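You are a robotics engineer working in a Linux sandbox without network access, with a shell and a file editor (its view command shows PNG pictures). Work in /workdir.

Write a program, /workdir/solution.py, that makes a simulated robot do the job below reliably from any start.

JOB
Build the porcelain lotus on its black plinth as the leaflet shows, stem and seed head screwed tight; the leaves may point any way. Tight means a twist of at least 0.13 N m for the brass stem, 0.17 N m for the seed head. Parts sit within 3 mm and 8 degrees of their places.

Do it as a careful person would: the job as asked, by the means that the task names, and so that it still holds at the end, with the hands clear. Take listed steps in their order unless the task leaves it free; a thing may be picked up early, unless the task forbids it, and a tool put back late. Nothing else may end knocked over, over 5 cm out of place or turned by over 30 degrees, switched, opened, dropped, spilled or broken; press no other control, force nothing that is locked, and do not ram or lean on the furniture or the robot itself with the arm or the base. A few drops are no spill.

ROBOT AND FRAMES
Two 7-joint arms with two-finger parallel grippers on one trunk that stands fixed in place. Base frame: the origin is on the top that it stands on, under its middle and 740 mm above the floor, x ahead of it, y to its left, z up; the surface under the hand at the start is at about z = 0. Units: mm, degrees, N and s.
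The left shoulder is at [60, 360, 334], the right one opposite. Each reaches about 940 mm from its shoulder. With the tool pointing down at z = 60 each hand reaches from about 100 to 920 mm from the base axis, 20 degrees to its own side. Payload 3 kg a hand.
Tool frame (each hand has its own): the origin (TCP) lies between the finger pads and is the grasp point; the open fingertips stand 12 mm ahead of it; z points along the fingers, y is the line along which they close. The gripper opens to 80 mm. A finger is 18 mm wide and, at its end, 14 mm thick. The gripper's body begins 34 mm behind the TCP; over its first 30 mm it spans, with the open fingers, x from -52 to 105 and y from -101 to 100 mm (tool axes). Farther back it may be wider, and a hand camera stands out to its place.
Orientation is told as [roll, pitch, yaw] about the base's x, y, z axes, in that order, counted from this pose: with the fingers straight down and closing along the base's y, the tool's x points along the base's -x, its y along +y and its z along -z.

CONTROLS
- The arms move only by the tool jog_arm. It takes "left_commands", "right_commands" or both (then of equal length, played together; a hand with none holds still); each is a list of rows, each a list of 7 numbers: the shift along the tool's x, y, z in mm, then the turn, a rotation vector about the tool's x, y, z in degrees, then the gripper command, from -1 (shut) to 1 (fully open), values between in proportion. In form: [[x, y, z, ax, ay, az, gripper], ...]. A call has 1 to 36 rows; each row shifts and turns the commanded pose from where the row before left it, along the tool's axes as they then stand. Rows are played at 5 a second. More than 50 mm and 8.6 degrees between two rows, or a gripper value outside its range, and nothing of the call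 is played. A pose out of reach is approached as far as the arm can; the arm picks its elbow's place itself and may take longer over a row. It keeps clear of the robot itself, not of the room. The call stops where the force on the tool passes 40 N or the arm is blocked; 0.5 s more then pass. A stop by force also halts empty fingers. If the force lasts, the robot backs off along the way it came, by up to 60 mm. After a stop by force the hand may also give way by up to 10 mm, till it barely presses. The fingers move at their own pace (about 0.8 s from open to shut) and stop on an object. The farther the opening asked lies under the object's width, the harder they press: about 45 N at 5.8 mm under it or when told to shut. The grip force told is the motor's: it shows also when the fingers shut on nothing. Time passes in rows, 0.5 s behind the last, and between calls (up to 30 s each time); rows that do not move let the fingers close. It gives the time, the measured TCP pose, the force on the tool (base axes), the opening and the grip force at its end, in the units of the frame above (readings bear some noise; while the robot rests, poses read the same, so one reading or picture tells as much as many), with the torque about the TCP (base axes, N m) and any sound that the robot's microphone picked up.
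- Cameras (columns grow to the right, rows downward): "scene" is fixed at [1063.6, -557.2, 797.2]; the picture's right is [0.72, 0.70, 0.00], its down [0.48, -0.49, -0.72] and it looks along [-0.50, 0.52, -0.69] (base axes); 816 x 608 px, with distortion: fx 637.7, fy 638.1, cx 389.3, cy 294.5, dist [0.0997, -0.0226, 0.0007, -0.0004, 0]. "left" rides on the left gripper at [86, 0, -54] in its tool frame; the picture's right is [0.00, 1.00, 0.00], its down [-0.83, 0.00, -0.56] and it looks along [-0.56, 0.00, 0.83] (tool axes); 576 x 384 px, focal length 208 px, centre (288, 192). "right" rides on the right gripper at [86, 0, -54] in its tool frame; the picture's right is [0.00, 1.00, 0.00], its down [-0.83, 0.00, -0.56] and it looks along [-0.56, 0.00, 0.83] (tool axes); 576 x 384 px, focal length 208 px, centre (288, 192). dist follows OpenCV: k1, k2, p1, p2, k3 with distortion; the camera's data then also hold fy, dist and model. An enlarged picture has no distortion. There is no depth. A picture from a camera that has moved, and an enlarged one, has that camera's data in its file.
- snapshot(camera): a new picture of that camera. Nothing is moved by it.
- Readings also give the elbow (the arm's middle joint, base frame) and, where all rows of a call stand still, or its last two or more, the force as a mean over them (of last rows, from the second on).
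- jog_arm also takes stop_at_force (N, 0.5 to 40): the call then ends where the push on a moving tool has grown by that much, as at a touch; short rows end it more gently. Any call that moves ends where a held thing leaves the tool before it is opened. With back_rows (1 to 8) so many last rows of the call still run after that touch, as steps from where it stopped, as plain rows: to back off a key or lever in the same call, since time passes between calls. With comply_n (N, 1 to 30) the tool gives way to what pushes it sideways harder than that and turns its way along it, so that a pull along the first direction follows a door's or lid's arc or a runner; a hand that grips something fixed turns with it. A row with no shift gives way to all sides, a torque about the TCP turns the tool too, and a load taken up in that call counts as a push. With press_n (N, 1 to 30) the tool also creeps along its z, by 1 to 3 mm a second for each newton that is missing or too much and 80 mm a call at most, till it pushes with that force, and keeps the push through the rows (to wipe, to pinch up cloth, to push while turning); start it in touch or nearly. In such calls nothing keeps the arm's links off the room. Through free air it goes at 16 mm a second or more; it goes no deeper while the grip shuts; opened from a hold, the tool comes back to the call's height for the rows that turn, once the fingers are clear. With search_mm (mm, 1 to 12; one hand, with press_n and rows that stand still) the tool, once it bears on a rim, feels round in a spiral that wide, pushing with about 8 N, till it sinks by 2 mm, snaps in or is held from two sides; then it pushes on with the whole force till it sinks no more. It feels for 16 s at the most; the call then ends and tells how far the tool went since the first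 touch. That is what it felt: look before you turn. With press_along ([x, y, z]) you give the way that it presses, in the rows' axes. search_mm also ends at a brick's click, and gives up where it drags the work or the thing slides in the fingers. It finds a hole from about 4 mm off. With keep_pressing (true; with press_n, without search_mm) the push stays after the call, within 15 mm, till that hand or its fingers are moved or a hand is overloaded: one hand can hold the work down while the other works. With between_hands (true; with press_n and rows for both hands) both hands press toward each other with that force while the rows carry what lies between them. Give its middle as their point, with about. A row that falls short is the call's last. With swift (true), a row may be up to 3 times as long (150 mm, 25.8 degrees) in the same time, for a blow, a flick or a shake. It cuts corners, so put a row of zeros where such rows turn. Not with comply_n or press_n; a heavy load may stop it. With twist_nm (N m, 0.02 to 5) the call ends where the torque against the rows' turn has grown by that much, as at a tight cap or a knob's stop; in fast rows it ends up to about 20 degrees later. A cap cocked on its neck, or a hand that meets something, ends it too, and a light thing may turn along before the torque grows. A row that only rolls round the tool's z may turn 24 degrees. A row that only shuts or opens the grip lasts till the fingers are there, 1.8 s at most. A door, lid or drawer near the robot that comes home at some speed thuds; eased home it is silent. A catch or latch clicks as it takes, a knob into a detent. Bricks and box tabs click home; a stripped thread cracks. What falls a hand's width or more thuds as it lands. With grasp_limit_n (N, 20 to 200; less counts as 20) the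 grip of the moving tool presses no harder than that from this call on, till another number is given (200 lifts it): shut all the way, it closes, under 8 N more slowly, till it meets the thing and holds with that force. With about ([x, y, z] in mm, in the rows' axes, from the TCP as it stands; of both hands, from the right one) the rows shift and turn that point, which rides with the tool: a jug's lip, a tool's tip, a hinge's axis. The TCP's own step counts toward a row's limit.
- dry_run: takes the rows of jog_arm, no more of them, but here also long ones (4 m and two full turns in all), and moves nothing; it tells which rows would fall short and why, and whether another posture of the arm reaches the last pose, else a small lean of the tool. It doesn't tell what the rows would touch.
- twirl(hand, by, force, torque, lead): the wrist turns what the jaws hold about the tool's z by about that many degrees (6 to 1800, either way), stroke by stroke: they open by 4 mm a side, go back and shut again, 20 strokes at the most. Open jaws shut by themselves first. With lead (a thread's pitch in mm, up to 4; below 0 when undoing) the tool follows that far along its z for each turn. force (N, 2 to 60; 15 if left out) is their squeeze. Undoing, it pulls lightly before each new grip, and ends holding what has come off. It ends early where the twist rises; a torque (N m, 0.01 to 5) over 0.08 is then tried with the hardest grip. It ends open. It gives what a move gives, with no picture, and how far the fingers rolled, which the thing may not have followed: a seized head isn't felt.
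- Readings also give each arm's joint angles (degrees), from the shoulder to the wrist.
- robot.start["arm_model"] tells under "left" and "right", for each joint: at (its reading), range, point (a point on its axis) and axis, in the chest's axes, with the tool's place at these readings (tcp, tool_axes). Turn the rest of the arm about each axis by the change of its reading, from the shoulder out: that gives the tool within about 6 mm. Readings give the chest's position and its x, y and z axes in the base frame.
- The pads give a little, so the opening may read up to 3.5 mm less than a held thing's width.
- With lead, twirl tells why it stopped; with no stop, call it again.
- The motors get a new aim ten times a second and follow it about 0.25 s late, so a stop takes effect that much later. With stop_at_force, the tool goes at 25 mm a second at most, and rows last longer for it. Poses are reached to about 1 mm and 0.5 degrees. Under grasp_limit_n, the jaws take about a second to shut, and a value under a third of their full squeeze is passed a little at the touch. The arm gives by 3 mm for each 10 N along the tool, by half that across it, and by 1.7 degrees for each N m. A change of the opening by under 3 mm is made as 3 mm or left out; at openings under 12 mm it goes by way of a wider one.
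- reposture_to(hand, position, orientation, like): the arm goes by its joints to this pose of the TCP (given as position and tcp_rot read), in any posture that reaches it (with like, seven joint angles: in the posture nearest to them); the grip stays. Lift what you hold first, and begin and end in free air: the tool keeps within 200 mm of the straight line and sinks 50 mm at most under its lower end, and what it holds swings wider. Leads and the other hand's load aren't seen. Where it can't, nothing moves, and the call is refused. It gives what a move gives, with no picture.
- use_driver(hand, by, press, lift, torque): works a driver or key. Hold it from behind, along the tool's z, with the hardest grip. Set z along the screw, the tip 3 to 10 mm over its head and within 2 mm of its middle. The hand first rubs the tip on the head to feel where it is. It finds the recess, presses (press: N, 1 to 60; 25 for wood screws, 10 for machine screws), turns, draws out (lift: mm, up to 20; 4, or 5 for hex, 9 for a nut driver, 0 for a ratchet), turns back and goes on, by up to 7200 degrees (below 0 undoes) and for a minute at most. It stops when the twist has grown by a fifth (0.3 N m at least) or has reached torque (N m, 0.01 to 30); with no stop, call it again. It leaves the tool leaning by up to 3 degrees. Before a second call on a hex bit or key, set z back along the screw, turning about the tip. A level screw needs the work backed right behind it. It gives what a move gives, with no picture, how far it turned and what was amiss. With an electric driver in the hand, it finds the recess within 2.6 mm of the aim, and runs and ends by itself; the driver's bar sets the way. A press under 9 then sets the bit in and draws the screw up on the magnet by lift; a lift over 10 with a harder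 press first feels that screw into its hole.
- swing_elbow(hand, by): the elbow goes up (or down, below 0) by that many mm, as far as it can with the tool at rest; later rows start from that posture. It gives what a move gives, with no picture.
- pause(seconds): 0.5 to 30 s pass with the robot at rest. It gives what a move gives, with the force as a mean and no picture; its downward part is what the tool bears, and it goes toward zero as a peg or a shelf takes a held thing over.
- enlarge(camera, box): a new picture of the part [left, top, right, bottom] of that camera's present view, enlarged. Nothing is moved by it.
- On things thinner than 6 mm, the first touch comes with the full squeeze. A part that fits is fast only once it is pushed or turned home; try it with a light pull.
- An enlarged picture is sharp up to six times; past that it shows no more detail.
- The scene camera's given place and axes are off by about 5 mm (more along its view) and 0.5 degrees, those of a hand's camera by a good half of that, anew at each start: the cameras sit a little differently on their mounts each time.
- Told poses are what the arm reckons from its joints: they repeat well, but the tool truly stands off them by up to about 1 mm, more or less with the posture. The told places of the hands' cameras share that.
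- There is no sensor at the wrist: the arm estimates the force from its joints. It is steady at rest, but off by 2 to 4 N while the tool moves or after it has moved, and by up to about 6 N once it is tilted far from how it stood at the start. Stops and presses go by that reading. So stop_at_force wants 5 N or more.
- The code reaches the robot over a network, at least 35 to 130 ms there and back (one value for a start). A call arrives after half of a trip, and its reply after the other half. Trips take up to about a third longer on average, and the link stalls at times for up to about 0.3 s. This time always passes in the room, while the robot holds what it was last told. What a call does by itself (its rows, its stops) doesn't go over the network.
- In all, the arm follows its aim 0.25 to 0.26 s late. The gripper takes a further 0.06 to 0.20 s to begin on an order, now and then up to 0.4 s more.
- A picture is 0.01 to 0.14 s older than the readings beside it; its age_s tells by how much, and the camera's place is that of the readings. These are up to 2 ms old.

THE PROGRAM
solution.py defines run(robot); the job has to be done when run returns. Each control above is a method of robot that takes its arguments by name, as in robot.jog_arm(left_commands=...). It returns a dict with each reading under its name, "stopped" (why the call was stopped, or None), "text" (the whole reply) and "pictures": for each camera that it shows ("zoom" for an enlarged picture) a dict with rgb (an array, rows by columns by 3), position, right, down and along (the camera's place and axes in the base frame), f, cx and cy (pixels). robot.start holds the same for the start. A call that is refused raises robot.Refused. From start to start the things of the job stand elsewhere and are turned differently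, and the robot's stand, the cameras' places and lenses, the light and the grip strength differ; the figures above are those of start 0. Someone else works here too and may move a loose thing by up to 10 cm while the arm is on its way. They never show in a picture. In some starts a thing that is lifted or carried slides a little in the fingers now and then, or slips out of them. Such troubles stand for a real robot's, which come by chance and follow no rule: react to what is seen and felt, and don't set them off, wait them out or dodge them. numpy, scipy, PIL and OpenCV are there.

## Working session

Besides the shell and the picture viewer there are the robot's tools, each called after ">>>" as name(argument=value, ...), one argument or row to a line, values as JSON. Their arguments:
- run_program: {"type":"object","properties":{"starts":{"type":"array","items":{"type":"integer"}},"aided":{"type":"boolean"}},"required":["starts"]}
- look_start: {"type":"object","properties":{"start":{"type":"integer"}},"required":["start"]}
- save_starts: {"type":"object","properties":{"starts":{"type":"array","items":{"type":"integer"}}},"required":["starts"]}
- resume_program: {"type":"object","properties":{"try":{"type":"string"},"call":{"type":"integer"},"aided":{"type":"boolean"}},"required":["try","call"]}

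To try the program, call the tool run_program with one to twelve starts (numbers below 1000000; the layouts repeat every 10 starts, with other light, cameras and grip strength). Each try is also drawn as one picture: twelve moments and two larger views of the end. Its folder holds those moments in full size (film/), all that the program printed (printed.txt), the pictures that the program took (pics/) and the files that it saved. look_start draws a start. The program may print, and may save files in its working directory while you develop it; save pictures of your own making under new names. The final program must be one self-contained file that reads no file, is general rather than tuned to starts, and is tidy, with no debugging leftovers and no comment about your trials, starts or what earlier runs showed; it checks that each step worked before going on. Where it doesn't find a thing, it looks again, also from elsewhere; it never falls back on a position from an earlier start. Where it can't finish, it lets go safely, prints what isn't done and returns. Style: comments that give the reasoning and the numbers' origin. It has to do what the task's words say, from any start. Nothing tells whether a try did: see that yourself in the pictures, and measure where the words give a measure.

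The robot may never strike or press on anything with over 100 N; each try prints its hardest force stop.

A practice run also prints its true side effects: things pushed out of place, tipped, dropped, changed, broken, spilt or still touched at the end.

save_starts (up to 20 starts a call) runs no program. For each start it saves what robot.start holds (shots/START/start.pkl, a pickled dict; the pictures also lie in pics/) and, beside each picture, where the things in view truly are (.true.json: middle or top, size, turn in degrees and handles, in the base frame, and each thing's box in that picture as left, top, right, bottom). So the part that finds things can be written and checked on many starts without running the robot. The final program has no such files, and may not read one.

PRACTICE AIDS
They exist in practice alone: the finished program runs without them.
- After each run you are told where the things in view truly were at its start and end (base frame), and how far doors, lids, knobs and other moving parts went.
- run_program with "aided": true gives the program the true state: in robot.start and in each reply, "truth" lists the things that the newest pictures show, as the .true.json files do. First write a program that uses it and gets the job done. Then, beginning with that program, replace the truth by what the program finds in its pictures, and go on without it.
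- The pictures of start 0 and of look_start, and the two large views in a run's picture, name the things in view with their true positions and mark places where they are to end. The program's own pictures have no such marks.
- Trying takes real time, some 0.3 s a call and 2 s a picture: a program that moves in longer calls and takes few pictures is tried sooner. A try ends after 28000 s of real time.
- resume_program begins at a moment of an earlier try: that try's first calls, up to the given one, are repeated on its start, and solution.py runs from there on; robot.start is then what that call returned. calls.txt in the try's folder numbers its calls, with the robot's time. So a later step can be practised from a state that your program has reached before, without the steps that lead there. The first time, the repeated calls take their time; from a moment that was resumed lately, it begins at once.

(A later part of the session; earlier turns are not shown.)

```bash
cd /workdir/work; sed -n 1,290p src/job.py
```

```text
# ---------------------------------------------------------------- the job

@dataclass
class Grip:
    height: float           # of the TCP over the part's underside; the fingertips stay off its petals or stalk
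    pitches: tuple          # of the hand against the part's axis, best first
    width: float            # what the jaws read on it
    opening: float          # for the approach
    force: float = 200      # no limit


PUSH = 22       # N on the plinth, which then bears more twist than the pads can give
FIRM = 32       # N; the pads then slip on the stem's foot or the seed head at about twice the twist asked for
# At a pitch of 40 degrees the stem passes the palm, so low parts can be brought near their seats.
GRIPS = {STEM: Grip(155, (0, 40), 8, 30), BEAD: Grip(17.5, (40, 25, 0), 17, 32),
         LARGE_LEAF: Grip(17.5, (40, 25, 0), 17, 32), SMALL_LEAF: Grip(17.5, (40, 25, 0), 17, 32),
         SEPALS: Grip(17.5, (0, 20, 40), 17, 26), WIDEST: Grip(20, (0, 14, -22), 17, 25),
         WIDE: Grip(20.5, (0, 14, -22), 17, 25), NARROW: Grip(22.5, (0, 14, -22), 17, 24),
         SMALLEST: Grip(26, (0, 20, 45), 57, 70, 20),       # too tight for fingers inside: by two opposite tips
         SEED_HEAD: Grip(24, (0, 40, -22), 26, 40, FIRM)}

ORDER = (STEM, BEAD, LARGE_LEAF, BEAD, SMALL_LEAF, BEAD, SEPALS, WIDEST, WIDE, NARROW, SMALLEST, SEED_HEAD)
PETAL_YAWS = {SEPALS: 90, WIDEST: 0, WIDE: 22.5, NARROW: 90, SMALLEST: 0}      # the leaflet's view from above
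DRAG = {SEPALS: 1, WIDEST: 2, WIDE: 3, NARROW: 4, SMALLEST: 5}      # degrees that the seed head takes them along
TURNS, LEAD = {STEM: 4, SEED_HEAD: 6}, 1.25        # from resting on the thread to its stop; M8
FIRST_TURN = 45     # degrees that make a thread catch, so that the part can be let go
TIP_TOP = PLINTH_TOP + STEM_LENGTH
SURE = 0.36         # a part that is there scores 0.45 to 0.9, a wrong guess about 0.25
SHOULDER = TIP_TOP - 13.5       # where the thread ends and the full rod begins
PECKS = [0.75 * np.sqrt(k) * heading(137.5 * k) for k in range(20)]     # a sunflower's spiral, 1.3 mm apart


class Lotus:
    def __init__(self, robot):
        self.hands = [Hand(robot, 'right'), Hand(robot, 'left')]
        self.plinth, self.stack = None, []      # the stack lists the parts that sit
        self.mishaps = Setback, robot.Refused

    def other(self, hand):
        return self.hands[hand is self.hands[0]]

    @property
    def level(self):
        """The height at which the next part belongs."""
        return PLINTH_TOP + sum(part.kind.height for part in self.stack)

    def wanted_yaw(self, kind):
        """The leaves point ahead, which leaves both sides free for a hand to hold the plinth."""
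        return 0 if kind in LEAVES else wrap(self.plinth.yaw, 90) + PETAL_YAWS[kind] + DRAG[kind]

    def in_flower(self, points):
        """How many of these points come within 12 mm of the stem or of a part on it."""
        near, z = np.zeros(points.shape[:-1], bool), points[..., 2]
        for part in self.stack:
            kind, base = part.kind, part.place[2]
            radius = kind.size if kind in LEAVES else kind.reach
            middle = self.plinth.place + (kind.reach - radius) * heading(part.yaw)
            within = np.hypot(points[..., 0] - middle[0], points[..., 1] - middle[1]) < radius + 12
            near |= within & (z > base - 12) & (z < base + kind.top + 12)
        return near.sum()

    # ------------------------------------------------ finding

    def fit_plinth(self, view, near):
        """Updates the plinth's pose from a view from the side, where the flower hides little of it."""
        places = near * [1, 1, 0] + grid(steps(33, 3), steps(33, 3), [0])[:, None]
        guesses = [best_pose(PLINTH.shape[::2], [view], places, spins(90, 4), 2.5)]
        if self.plinth:
            guesses.append((self.plinth.place, self.plinth.axes))
        plinth = max((Part(PLINTH, *refine(PLINTH.shape, [view], *guess, FLAT, UP, (4, 3, 2, 1.5, 1, 1))) for guess in guesses),
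                     key=lambda fit: fit.score([view]))
        if plinth.score([view]) > 0.42:     # with one side right it scores 0.35, with two hidden 0.45
            self.plinth = plinth
        return self.plinth is plinth

    def find_plinth(self, hand, survey):
        return any(self.fit_plinth(hand.zoom(spot, 110), spot[0]) for _, spot in survey.spots(PLINTH)[:2])

    def surveys(self, lookout):
        """What both hands see from this lookout."""
        for hand in self.hands:
            hand.to_lookout()
        surveys = {}
        for hand in self.hands:
            hand.to_lookout(lookout)
            surveys[hand] = hand.survey()
        return surveys

    def find(self, kind):
        """Such a part, the hand on its side, and that hand's survey."""
        for lookout in LOOKOUTS:
            surveys = self.surveys(lookout)
            if lookout is LOOKOUTS[0] or self.plinth is None:
                any(self.find_plinth(*pair) for pair in surveys.items())
            if self.plinth is None:
                continue
            spots = [(merit, spot, hand) for hand in self.hands for merit, spot in surveys[hand].spots(kind)
                     if (spot.mean(0) - self.plinth.place)[1] * hand.side > -20 and not self.on_flower(spot[0], surveys[hand].view.eye)]
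            if kind in PETAL_YAWS:          # having slipped out, it may lie on the flower
                spots.append((0, self.plinth.at(self.level + 22) + [[0, -45, 0], [0, 45, 0]], self.hands[LOOKOUTS.index(lookout) % 2]))
            for _, spot, hand in sorted(spots, key=lambda found: -found[0]):
                self.other(hand).to_lookout()
                views = hand.stereo(spot, kind.reach + 22 - 0.5 * kind.size * (kind in LEAVES))
                score, part = recognise(kind, views, spot, surveys[hand].table)
                if score > SURE and (np.hypot(*(part.place - self.plinth.place)[:2]) > 12 or part.place[2] > self.level):
                    surveys[hand].note_edges(views, part)
                    return hand, part, surveys[hand]
        raise Setback(f'no {kind.name} is to be seen')

    def on_flower(self, spot, eye):
        """Whether the line of sight to this spot passes the parts that are on the stem."""
        sight = np.linspace(spot, eye, 60)
        sight = sight[sight[:, 2] < self.level]
        return len(self.stack) > 1 and np.hypot(*(sight - self.plinth.place)[:, :2].T).min() < 30

    # ------------------------------------------------ picking up

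    def grasps(self, part):
        """TCP poses that hold the part so that it can go on the stem, each with a cost."""
        grip, kind = GRIPS[part.kind], part.kind
        facing = np.degrees(np.arctan2(-part.axes[1, 2], -part.axes[0, 2]))     # the yaw at which its top is toward the camera
        if kind is SEED_HEAD and part.tilt > 135:       # only to set it aside
            return [(0, part.at(10.5), attitude(yaw, 45)) for yaw in range(0, 360, 10)]
        if kind in (BEAD, SEED_HEAD) and part.tilt > 60:
            # The seed head is taken aslant, so that the hand clears the petals once it is upright. Along
            # a board's edge or close to the robot, only a grip that serves to set it aside may be left.
            ways = [(0, 0, 0), (0, 180, 0)] if kind is BEAD else [(0, 0, 68 - part.tilt), (0, 180, 40)]
            ways += [(250 + pitch, way, pitch) for way, pitch in [(0, 45), (180, 45), *product((90, 270), (0, 25, 45))]]
            return [(cost, part.at(22 if kind is SEED_HEAD and way % 180 == 0 else kind.top / 2) + max(3, pitch / 6) * UP,
                     attitude(facing + way, pitch)) for cost, way, pitch in ways]
        if kind is STEM and part.tilt > 60:
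            R = righting(-heading(facing), part.axes[:, 2]) @ attitude(facing)
            return [(abs(length - 95), part.at(length) - 4 * R[:, 2], R) for length in (95, 80, 110)]
        yaws = (part.yaw + steps(30, 10) if kind in LEAVES else           # the blade lies under the hand
                part.yaw + np.arange(30, 360, 60) if kind is SMALLEST else np.arange(0, 360, 10))
        return [(100 * rank + 0.6 * abs(yaw - part.yaw) * (kind in LEAVES),
                 part.at(grip.height + 0.1 * abs(pitch) * (kind in PETAL_YAWS)),
                 righting(UP, part.axes[:, 2]) @ attitude(yaw, pitch))
                for rank, pitch in enumerate(grip.pitches) for yaw in yaws]

    def choose_grasp(self, hand, part, survey, avoid):
        """The grasp in reach whose way in and out is the clearest, with the wrist well inside its
        range. Near the flower that way may have to pass outward of it."""
        points, choices = hand_points(GRIPS[part.kind].opening), []
        radial = (part.at(part.kind.height) - self.plinth.place) * [1, 1, 0]
        distance = np.linalg.norm(radial)
        outs = [0 * UP] + [way * radial / distance for way in (55, 110) if self.stack and 12 < distance < 190]
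        for (cost, p, R), out in product(self.grasps(part), outs):
            back, lifts = -60 * R[:, 2], out + np.outer([14, 70, 130], UP)
            body = p + np.array([0 * UP, back / 3, back, back + out, *lifts])[:, None] + points @ R.T
            yaw, lean = hand.split(R)
            bearing = np.degrees(np.arctan2(*(p - hand.shoulder)[1::-1]))
            wrists = hand.wrists(np.array([p, p + back, aloft(p + back + out)]), R)
            spans = np.linalg.norm(wrists - hand.shoulder, axis=1)
            cost += 100 * max(abs(yaw - bearing + 45 * hand.side) - 140, 0)            # joint 7: 164 either way
            cost += 100 * max(spans.max() - 680, 0) + 3 * max(235 - spans.min(), 0)    # stretched at 720, folded at 212
            cost += 20 * max(150 - np.linalg.norm(wrists - self.plinth.at(190), axis=1).min(), 0) * bool(self.stack)
            cost += 3 * survey.crowding(body[:5], part).sum() + 0.2 * abs(yaw - 0.8 * lean[1] * hand.side)
            cost += 50 * self.in_flower(body) + 200 * self.in_flower(part.points + lifts[:, None]) + np.linalg.norm(out)
            cost += 300 * sum(abs(wrap(yaw - before)) < 25 for before in avoid)
            choices.append((cost, p, R, out))
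        for _, p, R, out in sorted(choices, key=lambda choice: choice[0])[:60]:
            before = p - 60 * R[:, 2]
            if hand.reaches((aloft(before + out), R), (before + out, R), (p, R), (aloft(p + out), R)):
                return p, R, out
        raise Setback(f'the {part.kind.name} is out of reach')

    def line_up(self, hand, part, survey, avoid):
        """Brings the open hand before the part and looks again: someone may have moved it meanwhile."""
        hand.opening, tried = GRIPS[part.kind].opening, list(avoid)
        for _ in range(3):
            hand.rise()
            p, R, out = self.choose_grasp(hand, part, survey, tried)
            avoid.append(hand.split(R)[0])
            hand.come_down(p - 60 * R[:, 2], R, out)
            view = hand.zoom(part.points, 10)
            seen = from_near_by(view, part)
            if seen.score([view]) < SURE:
                break
            if seen.axes[:, 2] @ part.axes[:, 2] < 0 and part.kind is BEAD:
                seen = seen.reversed()
            if seen.axes[:, 2] @ part.axes[:, 2] > np.cos(np.radians(6)):
                turned = righting(part.axes[:, 2], seen.axes[:, 2])
                return seen, seen.place + turned @ (p - part.place), turned @ R
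            part = seen
        raise Setback(f'the {part.kind.name} is no longer where it was')

    def pick_up(self, hand, part, survey, avoid):
        kind, grip = part.kind, GRIPS[part.kind]
        seen, p, R = self.line_up(hand, part, survey, avoid)
        hand.move((p - 35 * R[:, 2], R))
        if not (hand.go((p - 3 * R[:, 2], R), stop_at_force=10) and hand.settle(p, R)):
            hand.go((p - 60 * R[:, 2], R), step=20)
            raise Setback(f'something is in the way to the {kind.name}')

        hand.grip(0, grasp_limit_n=grip.force)
        if kind in BOWLS:       # nearly shut, the fingers reach deeper into it and get more of the hub
            hand.grip(hand.width + 3.5)
            hand.go((hand.p + (grip.height - 17) * R[:, 2], R), stop_at_force=6)
            hand.grip(0)
        if abs(hand.width - grip.width) > 4:
            hand.let_go()
            raise Setback(f'the jaws did not close on the {kind.name}')
        if kind is BEAD and seen.axes[:, 2] @ R[:, 0] < -0.5:
            seen = seen.reversed()
        hand.held, hand.source = seen.seen_from(hand.p, hand.R), (hand.p, hand.R, hand.outward)
        hand.held.place[1] -= hand.held.at(-hand.held.place @ hand.held.axes[:, 2])[1]      # the jaws centre it
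        hand.move((hand.p + 14 * UP, hand.R), step=10)
        hand.rise()
        if abs(hand.held.axes[1, 2]) > 0.7 or abs(hand.pitch_needed) > 100:
            self.set_aside(hand, seen, survey)
            raise Setback(f'the {kind.name} lay awkwardly')

    def put_back(self, hand):
        """Sets the held part down where it came from; the stem, whose peg is hard to meet, on the plinth."""
        p, R, out = hand.source
        if hand.held.kind is STEM:
            R = hand.upright(0)
            p = self.plinth.at(PLINTH_TOP - 5) + [0, 33 * hand.side, 0] - R @ hand.held.place
        hand.rise()
        hand.come_down(p + (14 if out.any() else 35) * UP, R, out)
        for _ in range(3):
            if hand.go((p, R), stop_at_force=7) or 'blocked' not in hand.reply['stopped']:
                break
        hand.let_go()

    def set_aside(self, hand, part, survey):
        """Lays a part down in the open, where it can be gripped as it has to go on. The hand
        cannot turn it right over, so what was upside down is laid on its side."""
        places = grid(np.arange(460, 581, 20), hand.side * np.arange(240, 381, 20), [BOARD + 3])
        crowding = survey.crowding(places[:, None] + grid(steps(54, 6), steps(54, 6), [0]), part)
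        hand.source = places[crowding.argmin()], hand.source[1] @ turn([0, 1, 0], -70 * (part.tilt > 135)), 0 * UP
        self.put_back(hand)

    # ------------------------------------------------ threading

    def threading_axes(self, hand):
        """Tool axes that hold the part upright and turned as it is to sit."""
        kind = hand.held.kind
        yaw = 0.8 * hand.pitch_needed * hand.side + FIRST_TURN / 2 * (kind in TURNS)      # a leaning hand comes from its own side
        if kind in LEAVES or kind in PETAL_YAWS:
            yaw += wrap(self.wanted_yaw(kind) - hand.held.moved(0, hand.upright(yaw)).yaw, kind.period)
        return hand.upright(yaw)

    def sight_post(self, hand):
        """The foot of the upright through the stud or the stem's tip, as this hand sees it."""
        shape, base = (TIP, PLINTH_TOP * UP) if self.stack else (STUD, 0 * UP)
        view = hand.zoom(self.plinth.place + base + shape[0, 2] * UP, 22)
        places = self.plinth.place + base + grid(steps(8, 0.8), steps(8, 0.8), [0])
        place, axes = refine(shape, [view], *best_pose(shape, [view], places, LEVEL, 0.7), FLAT, reaches=(1, 1, 0.6, 0.4))
        if scores(shape, [view], place[None], LEVEL, 0.3)[0] > SURE:
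            return place - base

    def approach(self, hand, top):
        """Looks at the post from 60 mm aside, where the held part does not hide it, then hovers over it."""
        for lookout in LOOKOUTS:
            R = self.threading_axes(hand)
            yaw = hand.split(R)[0]
            aside, steep = self.plinth.place + 60 * heading(yaw), attitude(yaw, np.clip(hand.pitch_needed, 0, 40))
            over = top + 12 + 12 * (hand.held.kind is STEM)         # which may have slid a long way
            hand.move((aloft(aside), steep), (aside + over * UP - R @ hand.held.place, steep), step=35)
            post = self.sight_post(hand)
            if post is not None:
                self.plinth.place = post
                hand.look_in_hand()
                R = self.threading_axes(hand)
                hand.move((post + (top + 12) * UP - R @ hand.held.place, R))
                return
            hand.rise()         # the plinth may have been moved
            hand.move((np.array([500, 330 * hand.side, TRAVEL + 60]), steep))
            self.other(hand).to_lookout(lookout)
            self.find_plinth(self.other(hand), self.other(hand).survey())
            self.other(hand).to_lookout()
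        raise Setback('the top of the stem is not to be seen')

    def feel_foot(self, hand):
        """Touches the stud beside the foot's hole, which tells how far the stem hangs from the hand."""
        p, R = hand.p, hand.R
        hand.move((p + 6.5 * R[:, 1], R))
        if not hand.go((hand.p - 22 * UP, R), stop_at_force=7):
            hand.held.place = hand.held.at(STUD_TOP - hand.held.moved(hand.p, hand.R).place[2])
        hand.move((hand.p + 8 * UP, R), (p * [1, 1, 0] + (hand.p[2] + 8) * UP, R))

    def lowest_base(self, hand):
        """How low the held part can be brought: onto its seat, unless the stem's tip meets the
        hand or the hand meets the parts below before that."""
        kind = hand.held.kind
        if kind in TURNS:
```

```bash
cd /workdir/work; sed -n 290,570p src/job.py
```

```text
        if kind in TURNS:
            return self.level + TURNS[kind] * LEAD - 0.5 * (kind is SEED_HEAD)
        body = (hand_points(hand.width) - hand.held.place) @ hand.held.axes
        radius, below = np.hypot(body[:, 0], body[:, 1]), self.stack[-1].kind
        tops = self.level + (below.top - below.height) * (below is not STEM)
        return max(self.level, tops + 4 - body[radius > kind.size, 2].min(), TIP_TOP + 4 - body[radius < 6, 2].min(initial=TIP_TOP))

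    def peck(self, hand, p, R, ledge, spread):
        """Lowers the held part, whose underside is at z = 0 for the TCP place p, past this ledge. Where
        it catches there, it is lifted and tried again in a spiral. Gives the p at which it went by."""
        lowest, above = self.lowest_base(hand), ledge + 4
        for tried in p + spread * np.array(PECKS):
            hand.settle(tried + above * UP, R)
            arrived = hand.go((tried + (lowest - 3 * (hand.held.kind in TURNS)) * UP, R), stop_at_force=7)
            base = hand.p[2] - p[2]
            if arrived or base < max((ledge + lowest) / 2, ledge - 7):
                return tried
            above = base + 3
            hand.move((hand.p + 3 * UP, R))

    def thread(self, hand):
        """Brings the held part down over the stud or the stem. These take it only from about 1 mm
        off, and the stem's shoulder from half that."""
        kind = hand.held.kind
        top = TIP_TOP if self.stack else STUD_TOP
        for _ in range(3):
            self.approach(hand, top)
            if kind is STEM:
                self.feel_foot(hand)
            hand.look_in_hand()
            R = self.threading_axes(hand)
            p = self.plinth.place - R @ hand.held.place
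            passed = self.peck(hand, p, R, top, 1)
            if passed is not None and kind not in TURNS and hand.p[2] - p[2] > SHOULDER - 2.5:
                passed = self.peck(hand, passed, R, SHOULDER, 0.45)
            if passed is not None:
                return
            hand.move((hand.p * [1, 1, 0] + (p[2] + top + 12) * UP, R), step=10)
        raise Setback(f'the {kind.name} does not go on')

    def put_on(self, hand, part, survey, avoid):
        kind = part.kind
        self.pick_up(hand, part, survey, avoid)
        self.thread(hand)
        if kind in TURNS:
            self.plinth.place = hand.held.moved(hand.p, hand.R).place * [1, 1, 0]
            hand.swivel(self.plinth.place, FIRST_TURN, FIRST_TURN * LEAD / 360)
        hand.let_go(5 if kind in BOWLS else 8)

    def side_view(self, hand, wanted):
        """A view of the plinth and the stem, in which heights show against the plinth."""
        R = turn([1, 0, 0], -30 * hand.side) @ attitude(0, 20)
        hand.opening = 80.0
        hand.move((self.plinth.place + [-20, 230 * hand.side, 370] - R @ hand.lens_place, R))
        return hand.zoom(np.vstack([self.plinth.points, wanted.points, self.plinth.at(TIP_TOP + 25)]), 12)

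    def on_stem(self, hand, kind):
        """The pose of such a part on the stem, at its level or above, if this hand sees it there."""
        self.other(hand).to_lookout()
        view = self.side_view(hand, Part(kind, self.plinth.at(self.level), np.eye(3)))
        if not self.fit_plinth(view, self.plinth.place):
            any(self.find_plinth(*pair) for pair in self.surveys(LOOKOUTS[0]).items())
            raise Setback('the plinth is no longer where it was')
        heights = np.arange(self.level - 6, self.level + 14 if kind in TURNS else TIP_TOP, 1.5)
        places = self.plinth.place + grid(steps(1, 1), [0], heights)[:, None]
        pose = best_pose(kind.shape[::2], [view], places, spins(kind.period, 4), 1.2)
        pose = refine(kind.shape, [view], *pose, np.eye(3)[::2], UP if kind.period else ())
        if kind in PETAL_YAWS:          # the leaves' weight tilts the loose rings by 4 degrees
            pose = refine(kind.shape, [view], *pose, np.eye(3)[::2], np.eye(3))
        if Part(kind, *pose).score([view]) > SURE:
            return Part(kind, *pose)

    def inspect(self, first, kind):
        """What one hand does not see on the stem, the other may."""
        for hand in (first, self.other(first)):
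            try:
                part = self.on_stem(hand, kind)
                if part:
                    return part
            except self.mishaps as mishap:
                print(mishap)

    def turn_ring(self, hand, ring, degrees):
        """Turns a seated ring clockwise. The smallest is taken by two tips. The stem keeps the hand
        from the others' hubs, so the fingers go down on both sides of one petal and take it along."""
        kind, grip = ring.kind, GRIPS[ring.kind]
        yaw = 75 * hand.side + wrap(ring.yaw - 75 * hand.side, kind.period)
        if kind is SMALLEST:
            hand.opening = grip.opening
            hand.come_down(ring.at(grip.height + 25), attitude(yaw - 90 * hand.side))
            hand.move((ring.at(grip.height), hand.R), stop_at_force=8)
            hand.grip(0, grasp_limit_n=grip.force)
            hand.roll(degrees)
            hand.let_go()
            return
        R = attitude(yaw, 22 * (kind is SEPALS))        # so low down, the camera has to lean away from the stem
        tip, play = ring.at(kind.top) + (kind.reach - 4) * heading(yaw), np.sign(degrees) * 80 / kind.reach     # 1.4 mm
        hand.opening = np.radians(kind.period) * kind.reach - 18        # from notch to notch, less a finger
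        hand.come_down(tip + 18 * UP, R)
        hand.go((tip - UP, R), stop_at_force=6)
        hand.move((hand.p + UP, R))
        hand.swivel(ring.place, degrees + play)
        hand.swivel(ring.place, -play)
        hand.rise()

    def true_up(self, hand):
        """Sees to it that the topmost ring is turned as in the leaflet, which shows best from above."""
        kind = self.stack[-1].kind
        for _ in range(4):
            near = self.plinth.at(self.level - kind.height)
            hand.opening = 80.0
            hand.move(hand.camera_at(self.plinth.at(TRAVEL + 125), 34))
            view = hand.zoom(near + kind.top * UP, kind.reach + 10)
            places = near + grid(steps(6, 1.5), steps(6, 1.5), [0])[:, None]
            pose = best_pose(kind.shape, [view], places, spins(kind.period, 3), 1.2)
            ring = Part(kind, *refine(kind.shape, [view], *pose, FLAT, UP))
            error = wrap(ring.yaw - self.wanted_yaw(kind), kind.period)
            if ring.score([view]) < SURE or abs(error) < 4:
                return
            self.turn_ring(hand, ring, error)
        print(f'The {kind.name} may be left turned by {error:.0f} degrees')

    # ------------------------------------------------ screwing

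    def hold_plinth(self, hand):
        """The plinth is loose and would turn along. Both fingertips press on it, far apart, with the
        hand lying low under the other one: near the middle, or as near as the petals let the camera."""
        hand.opening, known = 68.0, self.plinth.place
        hand.move((self.plinth.at(210) + 150 * heading(90 * hand.side), attitude(90 * hand.side, 69)))
        if not self.fit_plinth(hand.zoom(self.plinth.points, 25), known):
            raise Setback('the plinth is no longer where it was')
        if np.linalg.norm(self.plinth.place - known) < 9:       # within what this view can tell
            self.plinth.place = known
        yaw, near = 80 * hand.side + wrap(self.plinth.yaw - 80 * hand.side, 90), 55 if self.stack else 28
        hand.move(*[(self.plinth.at(z) + r * heading(yaw), attitude(yaw, 69)) for r, z in ((150, 170), (95, 80), (near, 49))])
        hand.outward = 58 * heading(yaw) + 90 * UP      # back the same way, clear of the leaves
        hand.go((hand.p - 14 * UP, hand.R), step=1.4, stop_at_force=8)
        self.keep_pressing(hand, hand.reply)

    def keep_pressing(self, hand, reply):
        """Takes up the push on the plinth unless this reply shows it: an overload ends it."""
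        for _ in range(4):
            if reply[hand.name + '_force'][2] > 0.7 * PUSH:
                return
            hand.play([[0] * 6] * 6, press_n=PUSH, press_along=[float(v) for v in -UP @ hand.R], keep_pressing=True)
            reply = hand.reply
        raise Setback('the plinth cannot be held')

    def stroke(self, hand, part, degrees, sink):
        """Grips the part from above, turns it, and looks where it then stands."""
        grip, R = GRIPS[part.kind], attitude(135 - 85 * hand.side)      # 270 degrees from joint 7's other end
        hand.settle(part.at(grip.height), R)
        self.keep_pressing(self.other(hand), hand.reply)
        hand.grip(0, grasp_limit_n=FIRM)
        if abs(hand.width - grip.width) > 4:
            raise Setback(f'the jaws did not close on the {part.kind.name}')
        hand.roll(degrees, sink)
        hand.grip(grip.width + 14)
        hand.roll(-degrees)
        return hand.look_at(Part(part.kind, part.at(-sink), part.axes))

    def screw(self, hand, kind, height):
        """Screws the part down by this height, and then tight."""
        helper, grip, R = self.other(hand), GRIPS[kind], attitude(135 - 85 * hand.side)
        self.hold_plinth(helper)
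        part = Part(kind, self.plinth.at(self.level + height), np.eye(3))
        hand.opening = grip.width + 30
        hand.move((aloft(part.place) + 10 * UP, R))
        hand.move((part.at(grip.height), R), stop_at_force=10)
        part = hand.look_at(part)
        count = int(np.ceil((360 * height / LEAD + 25) / 270))
        for _ in range(count):
            part = self.stroke(hand, part, (360 * height / LEAD + 25) / count, height / count)
        if kind is STEM:
            hand.rise()
            self.tighten_foot(hand, part.place * [1, 1, 0], helper.split(helper.R)[0] + 180 * hand.side + 12)
        else:
            self.tighten_head(hand, part)
            hand.rise()
        self.release_plinth(helper)

    def release_plinth(self, hand):
        hand.move((hand.p + 12 * UP, hand.R))
        hand.let_go()

    def tighten_foot(self, hand, post, yaw):
        """The pads slip on the 8 mm rod at about the twist asked for; on the 24 mm foot they give more."""
        R = attitude(yaw, 68)
        p, back = post + (PLINTH_TOP + 16) * UP + 6.5 * heading(yaw), 45 * heading(yaw)
        hand.opening = 36.0
        hand.move((aloft(p + 2.7 * back), R), (p + back + 40 * UP, R), (p + back, R))
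        hand.move((p + back / 20, R), stop_at_force=12)
        for _ in range(3):
            hand.settle(p, R)
            self.keep_pressing(self.other(hand), hand.reply)
            hand.grip(0, grasp_limit_n=FIRM)
            if abs(hand.width - 24) > 4:
                raise Setback("the jaws did not close on the stem's foot")
            hand.swivel(post, 24)
            hand.grip(36)
        hand.move((p, R), (p + back, R), (p + back + 40 * UP, R), (aloft(p + 2.7 * back), R))

    def tighten_head(self, hand, head):
        """The wrist's torque is too rough a gauge. The head is tight, and the stem with it, once
        the seeds stand still while the pads slip round it."""
        for _ in range(12):
            before, head = head, self.stroke(hand, head, 22, 0)
            followed = wrap(before.yaw - head.yaw - 11, SEED_HEAD.period) + 11
            if followed < 3:
                return
            if followed > 12:
                head = self.stroke(hand, head, 180, 0.3)
        raise Setback('the seed head does not come tight')

    # ------------------------------------------------ the whole

    def add(self, kind):
        """Puts the next part on. After each attempt, what is seen on the stem decides how to go on."""
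        hand, part, avoid = self.hands[0], None, []
        for _ in range(8):
            done = kind not in TURNS
            try:
                if part is None:
                    hand, loose, survey = self.find(kind)
                    if self.stack and self.stack[-1].kind in PETAL_YAWS and loose.place[2] < self.level - 40:
                        self.true_up(hand)      # only now, as a part that slips out may turn it
                    self.put_on(hand, loose, survey, avoid)
                elif kind not in TURNS:     # it hangs on the stem
                    self.put_on(hand, part, self.surveys(LOOKOUTS[0])[hand], avoid)
                if kind in TURNS:
                    height = part.place[2] - self.level + 0.5 if part else (TURNS[kind] - FIRST_TURN / 360) * LEAD
                    self.screw(hand, kind, max(height, 0))
                    done = True
            except self.mishaps as mishap:
                print(mishap)
                self.clear_hands()
            if self.plinth is None:
                break
            part = self.inspect(hand, kind)
            if done and part and abs(part.place[2] - self.level) < (2.5 if kind in TURNS else 4):
                self.stack.append(part)
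                return
        raise Setback(f'the {kind.name} could not be brought to its place')

    def clear_hands(self):
        """Puts down what is held and takes both hands out of the way, whatever happens meanwhile."""
        for hand in 3 * self.hands:
            try:
                if hand.held:
                    self.put_back(hand)
                elif hand.reply[hand.name + '_force'][2] > 0.5 * PUSH:
                    self.release_plinth(hand)
                if hand.p[2] < TRAVEL - 5:
                    hand.let_go()
                hand.to_lookout()
            except self.mishaps as mishap:
                print(mishap)

    def build(self):
        for hand in self.hands:
            hand.calibrate()
        for kind in ORDER:
            self.add(kind)


def run(robot):
    lotus = Lotus(robot)
    try:
        lotus.build()
    except lotus.mishaps as reason:
        print('Stopped:', reason)
        print('Not done:', ', '.join(kind.name for kind in ORDER[len(lotus.stack):]))
    lotus.clear_hands()
```

```bash
cd /workdir/work; cat src/dev.py src/x_shuf.py; cat lib.py dat.py show.py jl.py t_find.py; cat build.sh ed.py
```

```text
# ---- development logging
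import pickle, functools, traceback, time as _time
_LOG, _TXT, _CTX = [], open('log.txt', 'w'), ['']
np.set_printoptions(suppress=True, precision=2, linewidth=200)
_NAMES = {"leaf's hub": 'leaf', 'plinth': 'plinth', 'stem': 'brass', 'bead': 'bead', 'large leaf': 'large', 'small leaf': 'small lotus', 'sepal ring': 'sepal', 'widest ring': 'widest',
          'wide ring': 'wide p', 'narrow ring': 'narrow', 'smallest ring': 'smallest', 'seed head': 'seed'}
_ST = dict(clock=0, truth=None)
def note(*a):
    print(f"[{_ST['clock']:6.1f}]", *a, file=_TXT, flush=True)
def _ps(p): return f'{p.kind.name} {p.place} ax {np.degrees(p.axes[:, 2])} yaw {p.yaw:.1f}'
def _tr(kind, near):
    T = [t for t in _ST['truth'] or [] if _NAMES[kind.name] in t['name']]
    if not T: return ''
    t = min(T, key=lambda t: np.linalg.norm(np.array(t['centre']) - near)); return f"TRUE {t['centre']} yaw {t['yaw']} tilt {t['tilt']}"
class _Spy:
    def __init__(s, robot): s._r = robot
    def __getattr__(s, n):
        f = getattr(s._r, n)
        if n in ('start', 'Refused'): return f
        def g(**k):
            r = f(**k)
            _ST['clock'] = r.get('clock', _ST['clock'])
            if _ST['clock'] > _ST.get('cap', 2000): raise RuntimeError('clock cap')
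            if r.get('truth'): _ST['truth'] = r['truth']
            if n == 'jog_arm':
                h = 'left' if 'left_commands' in k else 'right'
                snd = [l for l in r['text'].split('\n') if 'sound' in l.lower()]
                _LOG.append(dict(tag='jog', ctx=_CTX[-1], hand=h, clock=r['clock'], rows=k[h + '_commands'], opts={a: b for a, b in k.items() if 'commands' not in a},
                                 r={a: b for a, b in r.items() if a not in ('pictures', 'truth')}))
                if r['stopped'] or snd or 'short' in r['text']: note('   jog', _CTX[-1], h, (r['stopped'] or '')[:60], snd, [l[:90] for l in r['text'].split('\n') if 'short' in l], r[h + '_position'], r[h + '_force'], r[h + '_width'])
            return r
        return g
def _wrap(owner, name, after=None):
    f = owner[name] if isinstance(owner, dict) else getattr(owner, name)
    @functools.wraps(f)
    def g(*a, **k):
        _CTX.append(name)
        try:
            r = f(*a, **k)
        except Setback as e:
            if not hasattr(e, 'told'): e.told = note('SETBACK in', name, e)
            raise
        finally:
            _CTX.pop()
        if after: after(r, *a, **k)
        return r
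    owner.__setitem__(name, g) if isinstance(owner, dict) else setattr(owner, name, g)
def _pic(pic, hand, box=None):
    d = {k: v for k, v in pic.items() if k != 'rgb'}; d['png'] = cv2.imencode('.jpg', pic['rgb'], [1, 96, cv2.IMWRITE_JPEG_SAMPLING_FACTOR, cv2.IMWRITE_JPEG_SAMPLING_FACTOR_444])[1]
    _ST['n'] = _ST.get('n', -1) + 1
    _LOG.append(dict(tag='pic', n=_ST['n'], ctx='/'.join(_CTX[1:]), hand=hand.name, p=hand.p.copy(), R=hand.R.copy(), width=hand.width, mount=hand.mount, pic=d, truth=_ST['truth'], clock=_ST['clock'],
                     held=hand.held and (hand.held.kind.name, hand.held.place.copy(), hand.held.axes.copy()), step=_ST.get('step')))
_wrap(Hand, 'picture', _pic)
_wrap(Hand, 'calibrate', lambda r, h: note('mount', h.name, h.mount))
_score = Part.score
def _sc(p, views):
    s = _score(p, views); _ST['score'] = s
    if _CTX[-1] not in ('recognise', 'part_in_hand'): note(f"  #{_ST['n']} {_CTX[-1]} {s:.2f}", _ps(p), _tr(p.kind, p.place))
    return s
Part.score = _sc
_wrap(globals(), 'recognise', lambda r, kind, views, near, table: note(f"  #{_ST['n']} recognise {kind.name} at {near.mean(0)} {r[0]:.2f}", r[1] and _ps(r[1]), _tr(kind, near.mean(0))))
_wrap(globals(), 'part_in_hand', lambda r, *a: note(f"  #{_ST['n']} look_in_hand {r[0]:.2f}", _ps(r[1]), _tr(r[1].kind, r[1].place)))
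_wrap(globals(), 'stem_in_hand')
_wrap(Hand, 'look_in_hand', lambda r, h: note('    held', _ps(h.held), 'w', h.width))
_wrap(Lotus, 'choose_grasp', lambda r, s, h, *a: note('  grasp', h.name, r[0], round(h.split(r[1])[0]), h.split(r[1])[1], 'out', r[2]))
_wrap(Lotus, 'pick_up', lambda r, s, h, *a: note('    picked', _ps(h.held), 'w', h.width, h.reply[h.name + '_grasp_force']))
_wrap(Lotus, 'sight_post', lambda r, s, h: note(f"  #{_ST['n']} post", r, 'plinth', s.plinth.place))
_wrap(Lotus, 'thread', lambda r, s, h: note('  threaded base', h.held.moved(h.p, h.R).place, 'lowest', round(s.lowest_base(h), 1), 'tcp', h.p, round(h.split(h.R)[0]), h.split(h.R)[1], h.reply[h.name + '_force']))
def _tq(r, h, *a):
    note('    turn', h.name, round(a[-2] if len(a) > 2 else a[-1] if np.ndim(a[0]) else a[0]), 'T', h.reply[h.name + '_ft_torque'], 'F', h.reply[h.name + '_force'], h.reply[h.name + '_grasp_force'], h.width, h.p)
_wrap(Hand, 'swivel', _tq); _wrap(Arm, 'roll', lambda r, h, *a: a[0] > 0 and _tq(r, h, *a))
_wrap(Lotus, 'hold_plinth', lambda r, s, h: note('  hold', h.name, h.p, h.reply[h.name + '_force']))
_wrap(Lotus, 'feel_foot', lambda r, s, h: note('    felt', _ps(h.held)))
for _n in ('find', 'find_plinth', 'fit_plinth', 'inspect', 'screw', 'tighten_foot', 'tighten_head', 'put_back', 'set_aside', 'clear_hands', 'approach', 'line_up', 'true_up'): _wrap(Lotus, _n)
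_wrap(Hand, 'unwind', lambda r, h: note('  UNWIND', h.name, h.p, np.round(h.joints), h.reply['stopped']))
for _n in ('survey', 'let_go', 'look_at'): _wrap(Hand, _n)
_add = Lotus.add
def _add2(s, kind, *a):
    pickle.dump(_LOG, open('log.pkl', 'wb'))
    _ST['step'] = (len(s.stack), kind.name); note('==', len(s.stack), kind.name, 'elbows', [h.reply[h.name + '_elbow'] for h in s.hands]); return _add(s, kind, *a)
Lotus.add = _add2
def _all(tag):
    note('ALL', tag, ' '.join(f"{t['name'][:10].replace(' ', '_')}:{t['centre'][2]:.0f}/{t['yaw']:.0f}/{t['tilt']}" for t in _ST['truth'] or [] if abs(t['centre'][1]) < 130 and 'leaflet' not in t['name']))
_wrap(Lotus, 'side_view', lambda r, s, h, k: _all('inspect'))
_wrap(Lotus, 'turn_ring', lambda r, s, h, ring, d: note('  TURN_RING', ring.kind.name, round(d, 1)))
_wrap(Lotus, 'stroke', lambda r, s, *a: s.stack and _all('stroke'))
_run = run
def run(robot):
    try:
        _run(_Spy(robot))
        note('END')
    except Exception:
        note(traceback.format_exc()); print(traceback.format_exc()[-600:])
    finally:
        pickle.dump(_LOG, open('log.pkl', 'wb'))

# ---- shuffle test: parts are put down anywhere and have to be found and picked again
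import os as _os, random as _random
_START = int(_os.getcwd().rsplit('start', 1)[-1]) if 'start' in _os.getcwd() else -1
if 2000 <= _START < 3000:
    _ST['cap'] = 1500
    _rng, _SEEN, _ONLY = _random.Random(_START), {}, [None]
    _wrap(Hand, 'survey', lambda r, h: _SEEN.__setitem__(h.name, _ST['truth']))
    _spots = Survey.spots
    def _spots2(s, kind):
        found = _spots(s, kind)
        return [f for f in found if np.hypot(*(f[1][0] - _ONLY[0])[:2]) < 30] if kind is BEAD and _ONLY[0] is not None else found
    Survey.spots = _spots2
    def _things(): return [t for T in _SEEN.values() for t in T]
    def _target(s, hand, kind):
        boards = [t for t in _things() if 'board' in t['name'] and t['centre'][1] * hand.side > 0]
        for _ in range(400):
            c = np.array([_rng.uniform(215, 380 if _rng.random() < 0.5 else 690), s.plinth.place[1] + hand.side * _rng.uniform(120, 470), 0])
            if boards and _rng.random() < 0.55:
                b = boards[0]; half = np.array(b['size']) / 2; q = np.array([_rng.uniform(-1, 1), _rng.uniform(-1, 1), 0]) * half; k = _rng.randrange(2)
                q[k] = _rng.choice([-1, 1]) * (half[k] + _rng.uniform(-6, 18)); c = (b['centre'] + turn(UP, b['yaw']) @ q) * [1, 1, 0]
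            if c[0] > (640 if kind.size < 15 else 700 - kind.size * 0.5) or (c[0] < 300 + kind.size and abs(c[1] - s.plinth.place[1]) < 160 + kind.size): continue
            if np.hypot(*(c - s.plinth.place)[:2]) < 90 + kind.size: continue
            yaw = _rng.uniform(-180, 180); hub_ = c - (kind.reach - kind.size) * heading(yaw) * (kind in LEAVES)
            ok = True
            for t in _things():
                if any(w in t['name'] for w in ('board', 'leaflet', 'plinth', 'brass')) or np.hypot(*(t['centre'] - hand.source[0])[:2]) < (55 if kind in LEAVES else 20) and _NAMES[kind.name] in t['name']: continue
                r = max(t['size'][:2]) / 2
                if np.hypot(*(t['centre'] - c)[:2]) < r + kind.size + 18 or np.hypot(*(t['centre'] - hub_)[:2]) < r + 40: ok = False
            if not ok or np.hypot(*(c - [395, s.plinth.place[1] - 220, 0])[:2]) < kind.reach + 12: continue
            if hand.pitch_needed > 55 or hand.pitch_needed < -25:
                R = turn(UP, yaw) @ hand.source[1]; p = hub_ + (hand.source[0][2] % 10 + 22) * UP
            else:
                R = hand.upright(yaw if kind in LEAVES else _rng.uniform(-40, 40) if abs(hand.pitch_needed) > 10 else yaw)
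                if kind in (BEAD, SEED_HEAD) and _rng.random() < 0.6: R = turn(heading(_rng.uniform(0, 360)), 9) @ R @ turn([0, 1, 0], -45 if hand.pitch_needed > 20 else 45); hub_ = hub_ + _rng.uniform(6, 25) * UP
                p = hub_ + 11 * UP - R @ hand.held.place
            y = hand.split(R)[0]; bearing = np.degrees(np.arctan2(p[1] - 360 * hand.side, p[0] - 60))
            if abs(y - bearing + 45 * hand.side) > 135: continue
            if (p + hand_points(20) @ R.T)[:, 0].min() < 300 and abs(p[1] - s.plinth.place[1]) < 290: continue
            sp = np.linalg.norm(hand.wrists(np.array([p, p + 100 * UP, aloft(p - 40 * R[:, 2])]), R) - hand.shoulder, axis=1)
            if sp.max() > 680 or sp.min() < 205 or np.linalg.norm(hand.wrists(p, R) - s.plinth.at(190)) < 150: continue
            if hand.reaches((aloft(p), R), (p, R)): return p, R, c
    def _cycle(s, kind, where):
        avoid, log = [], []
        _ONLY[0] = where if kind is BEAD else None
        for attempt in range(6):
            try:
                if kind is BEAD and where is not None:
                    s.surveys(LOOKOUTS[0]); T = [t for t in _things() if 'bead' in t['name']]
                    _ONLY[0] = np.array(min(T, key=lambda t: np.hypot(*(t['centre'] - where)[:2]))['centre'])
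                hand, part, survey = s.find(kind)
                if not log: log.append(_tr(kind, part.place) + f' est tilt {part.tilt:.0f}')
                s.pick_up(hand, part, survey, avoid)
                hand.look_in_hand()
                T = [t for t in _ST['truth'] if _NAMES[kind.name] in t['name']]; est = hand.held.moved(hand.p, hand.R)
                t = min(T, key=lambda t: np.linalg.norm(t['centre'] - hand.p))
                log.append(f"OK pitch {hand.pitch_needed:.0f} dtilt {est.tilt - t['tilt']:.0f} err {(est.at(kind.top / 2) + heading(t['yaw']) * {LARGE_LEAF: 46.5, SMALL_LEAF: 35.5, NARROW: 2, SEPALS: 3.1}.get(kind, 0) - t['centre']).round(1)}")
                if kind is SEED_HEAD and part.tilt > 60:
                    real = s.stack; s.stack = real + [Part(k, s.plinth.at(-100), np.eye(3)) for k in ORDER[1:-1]]
                    global TIP_TOP, PLINTH_TOP
                    TIP_TOP += 5; PLINTH_TOP += 5
                    try:
                        s.thread(hand); log.append('threaded')
                    finally:
                        s.stack = real; TIP_TOP -= 5; PLINTH_TOP -= 5
                    hand.move((hand.p + 30 * UP, hand.R)); hand.rise()
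                target = _target(s, hand, kind)
                note('CYCLE', kind.name, attempt, ' | '.join(log))
                if target is None:
                    s.put_back(hand); return where
                p, R, c = target
                try:
                    hand.come_down(p + 25 * UP, R); hand.go((p, R), stop_at_force=7); hand.let_go(6)
                except Setback as e:
                    note('  placing:', e); s.clear_hands()
                return c
            except Setback as e:
                if not log: log.append(_tr(kind, where if where is not None else 0 * UP) or str([(t['centre'], t['tilt']) for t in _things() if _NAMES[kind.name] in t['name']]))
                log.append(str(e).replace(kind.name, '')[:34]); s.clear_hands()
                if 'awkward' in str(e): where = hand.source[0]
                if 'to be seen' in str(e): break
        note('CYCLE', kind.name, 'FAILED', ' | '.join(log)); return False
    _grasps, _aside = Lotus.grasps, Lotus.set_aside
    def _grasps2(s, part):
        G = _grasps(s, part)
        if part.kind is SEED_HEAD and 60 < part.tilt < 135 and _ST['step'][0] % 4 == 3 and _ST.get('flipped') != _ST['step']: return G[2:3] + [(c + 2000, p, R) for c, p, R in G]
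        return G
    def _aside2(s, hand, part, survey):
        if part.kind is SEED_HEAD and part.tilt < 135 and hand.pitch_needed > 110 and _ST['step'][0] % 4 == 3 and _ST.get('flipped') != _ST['step']:
            _ST['flipped'] = _ST['step']; note('FLIP'); hand.source = hand.source[0], hand.source[1] @ turn([0, 1, 0], -70), hand.source[2]
        return _aside(s, hand, part, survey)
    Lotus.grasps, Lotus.set_aside = _grasps2, _aside2
    def _build(s):
        for hand in s.hands: hand.calibrate()
        _ST['step'] = (0, 'stem'); s.put_on(*s.find(STEM), []); s.stack.append(Part(STEM, s.plinth.at(35), np.eye(3)))
        kinds = [SEED_HEAD, BEAD] + _rng.sample([SEPALS, WIDEST, WIDE, NARROW, SMALLEST], 1); where = {}
        for n in range(30):
            kinds = [k for k in kinds if where.get(k) is not False]
            if not kinds or _ST['clock'] > 800: break
            kind = kinds[n % len(kinds)]; _ST['step'] = (n, kind.name); note('==', n, kind.name)
            where[kind] = _cycle(s, kind, where.get(kind))
    Lotus.build = _build
import sys,os; sys.path.insert(0,'/workdir/work')
from dat import *; from mont import mont
def use(*names,g=None):
    g=g if g is not None else sys._getframe(1).f_globals
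    for n in names: exec(compile(open(f'/workdir/work/src/{n}.py').read(),n,'exec'),g)
def draw(g,view,shape,p,R,crop=None,im=None,col=(0,255,0)):
    im=np.ascontiguousarray(np.uint8(view.rgb)[...,::-1]) if im is None else im
    px,n,f=g['trace'](shape,view,p[None],R[None])
    for u,ok in zip(px[0],f[0]):
        if ok and abs(u).max()<3000: cv2.circle(im,tuple(np.int32(u*16)),16,col,-1,cv2.LINE_AA,4)
    if crop:
        c=px[0].mean(0); h=int(max(np.ptp(px[0],axis=0).max()*.5*crop,20)); im=cv2.getRectSubPix(im,(2*h,2*h),(float(c[0]),float(c[1])))
    return im
import pickle,cv2,numpy as np,glob
def load(run,s):
    L=pickle.load(open(f'/workdir/runs/{run:03d}_start{s}/log.pkl','rb'))
    for e in L:
        if 'pic' in e: e['pic']['rgb']=cv2.imdecode(e['pic']['png'],1)
    return L
def bgr(e,txt=None):
    im=np.ascontiguousarray(e['pic']['rgb'][...,::-1])
    if txt is not None: cv2.putText(im,txt,(4,18),0,.6,(0,255,255),1)
    return im
def pics(run,s):
    P=[e for e in pickle.load(open(f'/workdir/runs/{run:03d}_start{s}/log.pkl','rb')) if e['tag']=='pic']
    for e in P: e['pic']['rgb']=cv2.imdecode(e['pic']['png'],1)
    return P
def jogs(run,s): return [e for e in pickle.load(open(f'/workdir/runs/{run:03d}_start{s}/log.pkl','rb')) if e['tag']=='jog']
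from lib import *
run,s=int(sys.argv[1]),int(sys.argv[2]); P=pics(run,s); ns=[int(a) for a in sys.argv[3:]]
mont([bgr(P[n],f"{n} {P[n]['ctx'].split('/')[-1]}") for n in ns],'a.png',min(len(ns),4) if len(ns)!=6 else 3,400 if len(ns)>6 else 480)
import sys; from dat import *
np.set_printoptions(suppress=True, precision=1, linewidth=200)
run,s,t0,t1=int(sys.argv[1]),int(sys.argv[2]),float(sys.argv[3]),float(sys.argv[4])
for e in jogs(run,s):
    if t0<=e['clock']<=t1:
        h=e['hand'];r=e['r']; rows=np.array(e['rows'])
        print(f"{e['clock']:6.1f}",e['ctx'][:10],h[0],len(rows),rows[:,:6].sum(0),round((rows[-1,6]+1)*40,1),e['opts'] or '', '->',r[h+'_position'],r[h+'_tcp_rot'],'F',r[h+'_force'],r[h+'_width'],(r['stopped'] or '')[-30:])
from lib import *
import time
use('motion','vision','parts')
cal=pickle.load(open('cal.pkl','rb'))
NAMES={'plinth':PLINTH,'brass':STEM,'bead':BEAD,'large':LARGE_LEAF,'small lotus':SMALL_LEAF,'sepal':SEPALS,'widest':WIDEST,'wide p':WIDE,'narrow':NARROW,'smallest':SMALLEST,'seed':SEED_HEAD}
OFF={LARGE_LEAF:46.5,SMALL_LEAF:35.5,NARROW:2,SEPALS:3.1}
def kind_of(n): return next((k for s,k in NAMES.items() if s in n),None)
a=np.column_stack([[0,1,0],[-.8271,0,-.5621],[-.5621,0,.8271]])
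from collections import defaultdict
E=defaultdict(list); TM=defaultdict(list); ims=[]; CE=[]; WR=defaultdict(list)
for s in range(20,30):
    L=load(14,s); M={}; TB={}; SV={}
    for h in('left','right'):
        e=next(e for e in L if e['hand']==h and e['tag']=='fingers'); c=e['pic']; R=np.column_stack([c['right'],c['down'],c['along']])@a.T
        t=time.time(); M[h],sc=mount_error(c,c['position']-R@[86.3,0,-54.5],R,80); TM['cal'].append(time.time()-t); CE.append(np.r_[M[h]-cal[s,h][:6],sc])
        e=next(e for e in L if e['hand']==h and e['tag']=='survey'); v=View(e['pic'],M[h]); TB[h]=table_colour(v); t=time.time(); SV[h]=Survey(v); 0 and print(s,h,'leaflet',None if SV[h].leaflet is None else (SV[h].leaflet[:,0].max().round(),SV[h].leaflet[:,1].min().round(),SV[h].leaflet[:,1].max().round()),end=';'); TM['survey'].append(time.time()-t)
        for k in KINDS:
            if k is not PLINTH and (k in (STEM,BEAD,*LEAVES,SEPALS))!=(h=='right'): continue
            T=[np.array(t['centre'])+(17.8*heading(t['yaw']) if k in LEAVES else 0) for t in e['truth'] if kind_of(t['name']) is k]; t=time.time(); sp=SV[h].spots(k); TM['spots'].append(time.time()-t)
            d=[int(min([np.hypot(*(p[0]-q)[:2]) for q in T],default=999)) for _,p in sp]
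            if sum(x<22 for x in d[:len(T)])<len(T): print('spots',s,h,k.name,len(T),d)
            E['extra '+k.name].append(len(sp)-len(T))
    for i,e in enumerate(L):
        if not e['tag'].startswith('A '): continue
        h=e['hand']; k=kind_of(e['tag']); V=[View(x['pic'],M[h]) for x in L[i:i+2]]; c=(V[0].eye+V[1].eye)/2+[50,0,0]
        t=min([t for t in L[i-1]['truth'] if kind_of(t['name']) is k],key=lambda t:np.hypot(*(t['centre']-c)[:2]))
        near=np.array([*t['centre'][:2],20])+[4,-5,0]+(17.8*heading(t['yaw']) if k in LEAVES else 0); t0=time.time(); sc,P=recognise(k,V,np.array([near,near+180*UP] if k is STEM else [near]),TB[h]); TM[k.name].append(time.time()-t0)
        if P is None: print('MISS',s,k.name); continue
        err=np.r_[P.at(k.top/2)+heading(t['yaw'])*OFF.get(k,0)-t['centre'],wrap(P.yaw-t['yaw'],k.period) if k.period else 0,P.tilt-t['tilt'],sc]; E[k.name].append(err)
        if abs(err[:3]).max()>2.5 or abs(err[3:5]).max()>3.5 or t['tilt']>80: print(s,k.name,t['tilt'],err.round(2)); ims+=[draw(globals(),v,k.shape,P.place,P.axes,crop=2.4) for v in V]
        for k2 in KINDS:
            if k2 not in (k,PLINTH) and s%3==0:
                n2=P.at(10) if k2 is BEAD else near
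                WR[k2.name].append((round(recognise(k2,V,np.array([n2,n2+180*UP] if k2 is STEM else [n2]),TB[h])[0],2),k.name))
print('cal',np.mean(CE,0).round(2),np.std(CE,0).round(2),np.min(CE,0)[-1])
for n,v in E.items():
    if n.startswith('extra'): print(n,max(v),end='; ')
print()
for n,v in E.items():
    if not n.startswith('extra'): v=np.array(v); print(f'{n:14s}',len(v),'mean',v.mean(0).round(2),'max',abs(v).max(0)[:5].round(1),'min sc',v[:,5].min().round(2),'wrong',[(float(a),b) for a,b in sorted(WR[n])[-1:]])
print({k:round(max(v),2) for k,v in TM.items()})
if ims: mont(ims[:18],'a.png',6,280)
#!/bin/sh
cd /workdir/work/src
if [ "$1" = final ]; then cat motion.py vision.py parts.py hand.py job.py > ../../solution.py
else cat motion.py vision.py parts.py hand.py job.py dev.py $1 > ../../solution.py; fi
python3 -m py_compile ../../solution.py && wc -l ../../solution.py
def sub(path, a, b, n=1):
    path='/workdir/work/src/'+path+'.py' if '.' not in path else path
    s=open(path).read()
    assert s.count(a)>=1, (path, a[:60])
    assert n==0 or s.count(a)==1, ('ambiguous', path, a[:60])
    open(path,'w').write(s.replace(a,b))
def cut(path, start, end, new):
    path='/workdir/work/src/'+path+'.py'
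    s=open(path).read(); a=s.index(start); b=s.index(end,a) if end else len(s)
    open(path,'w').write(s[:a]+new+s[b:])
```

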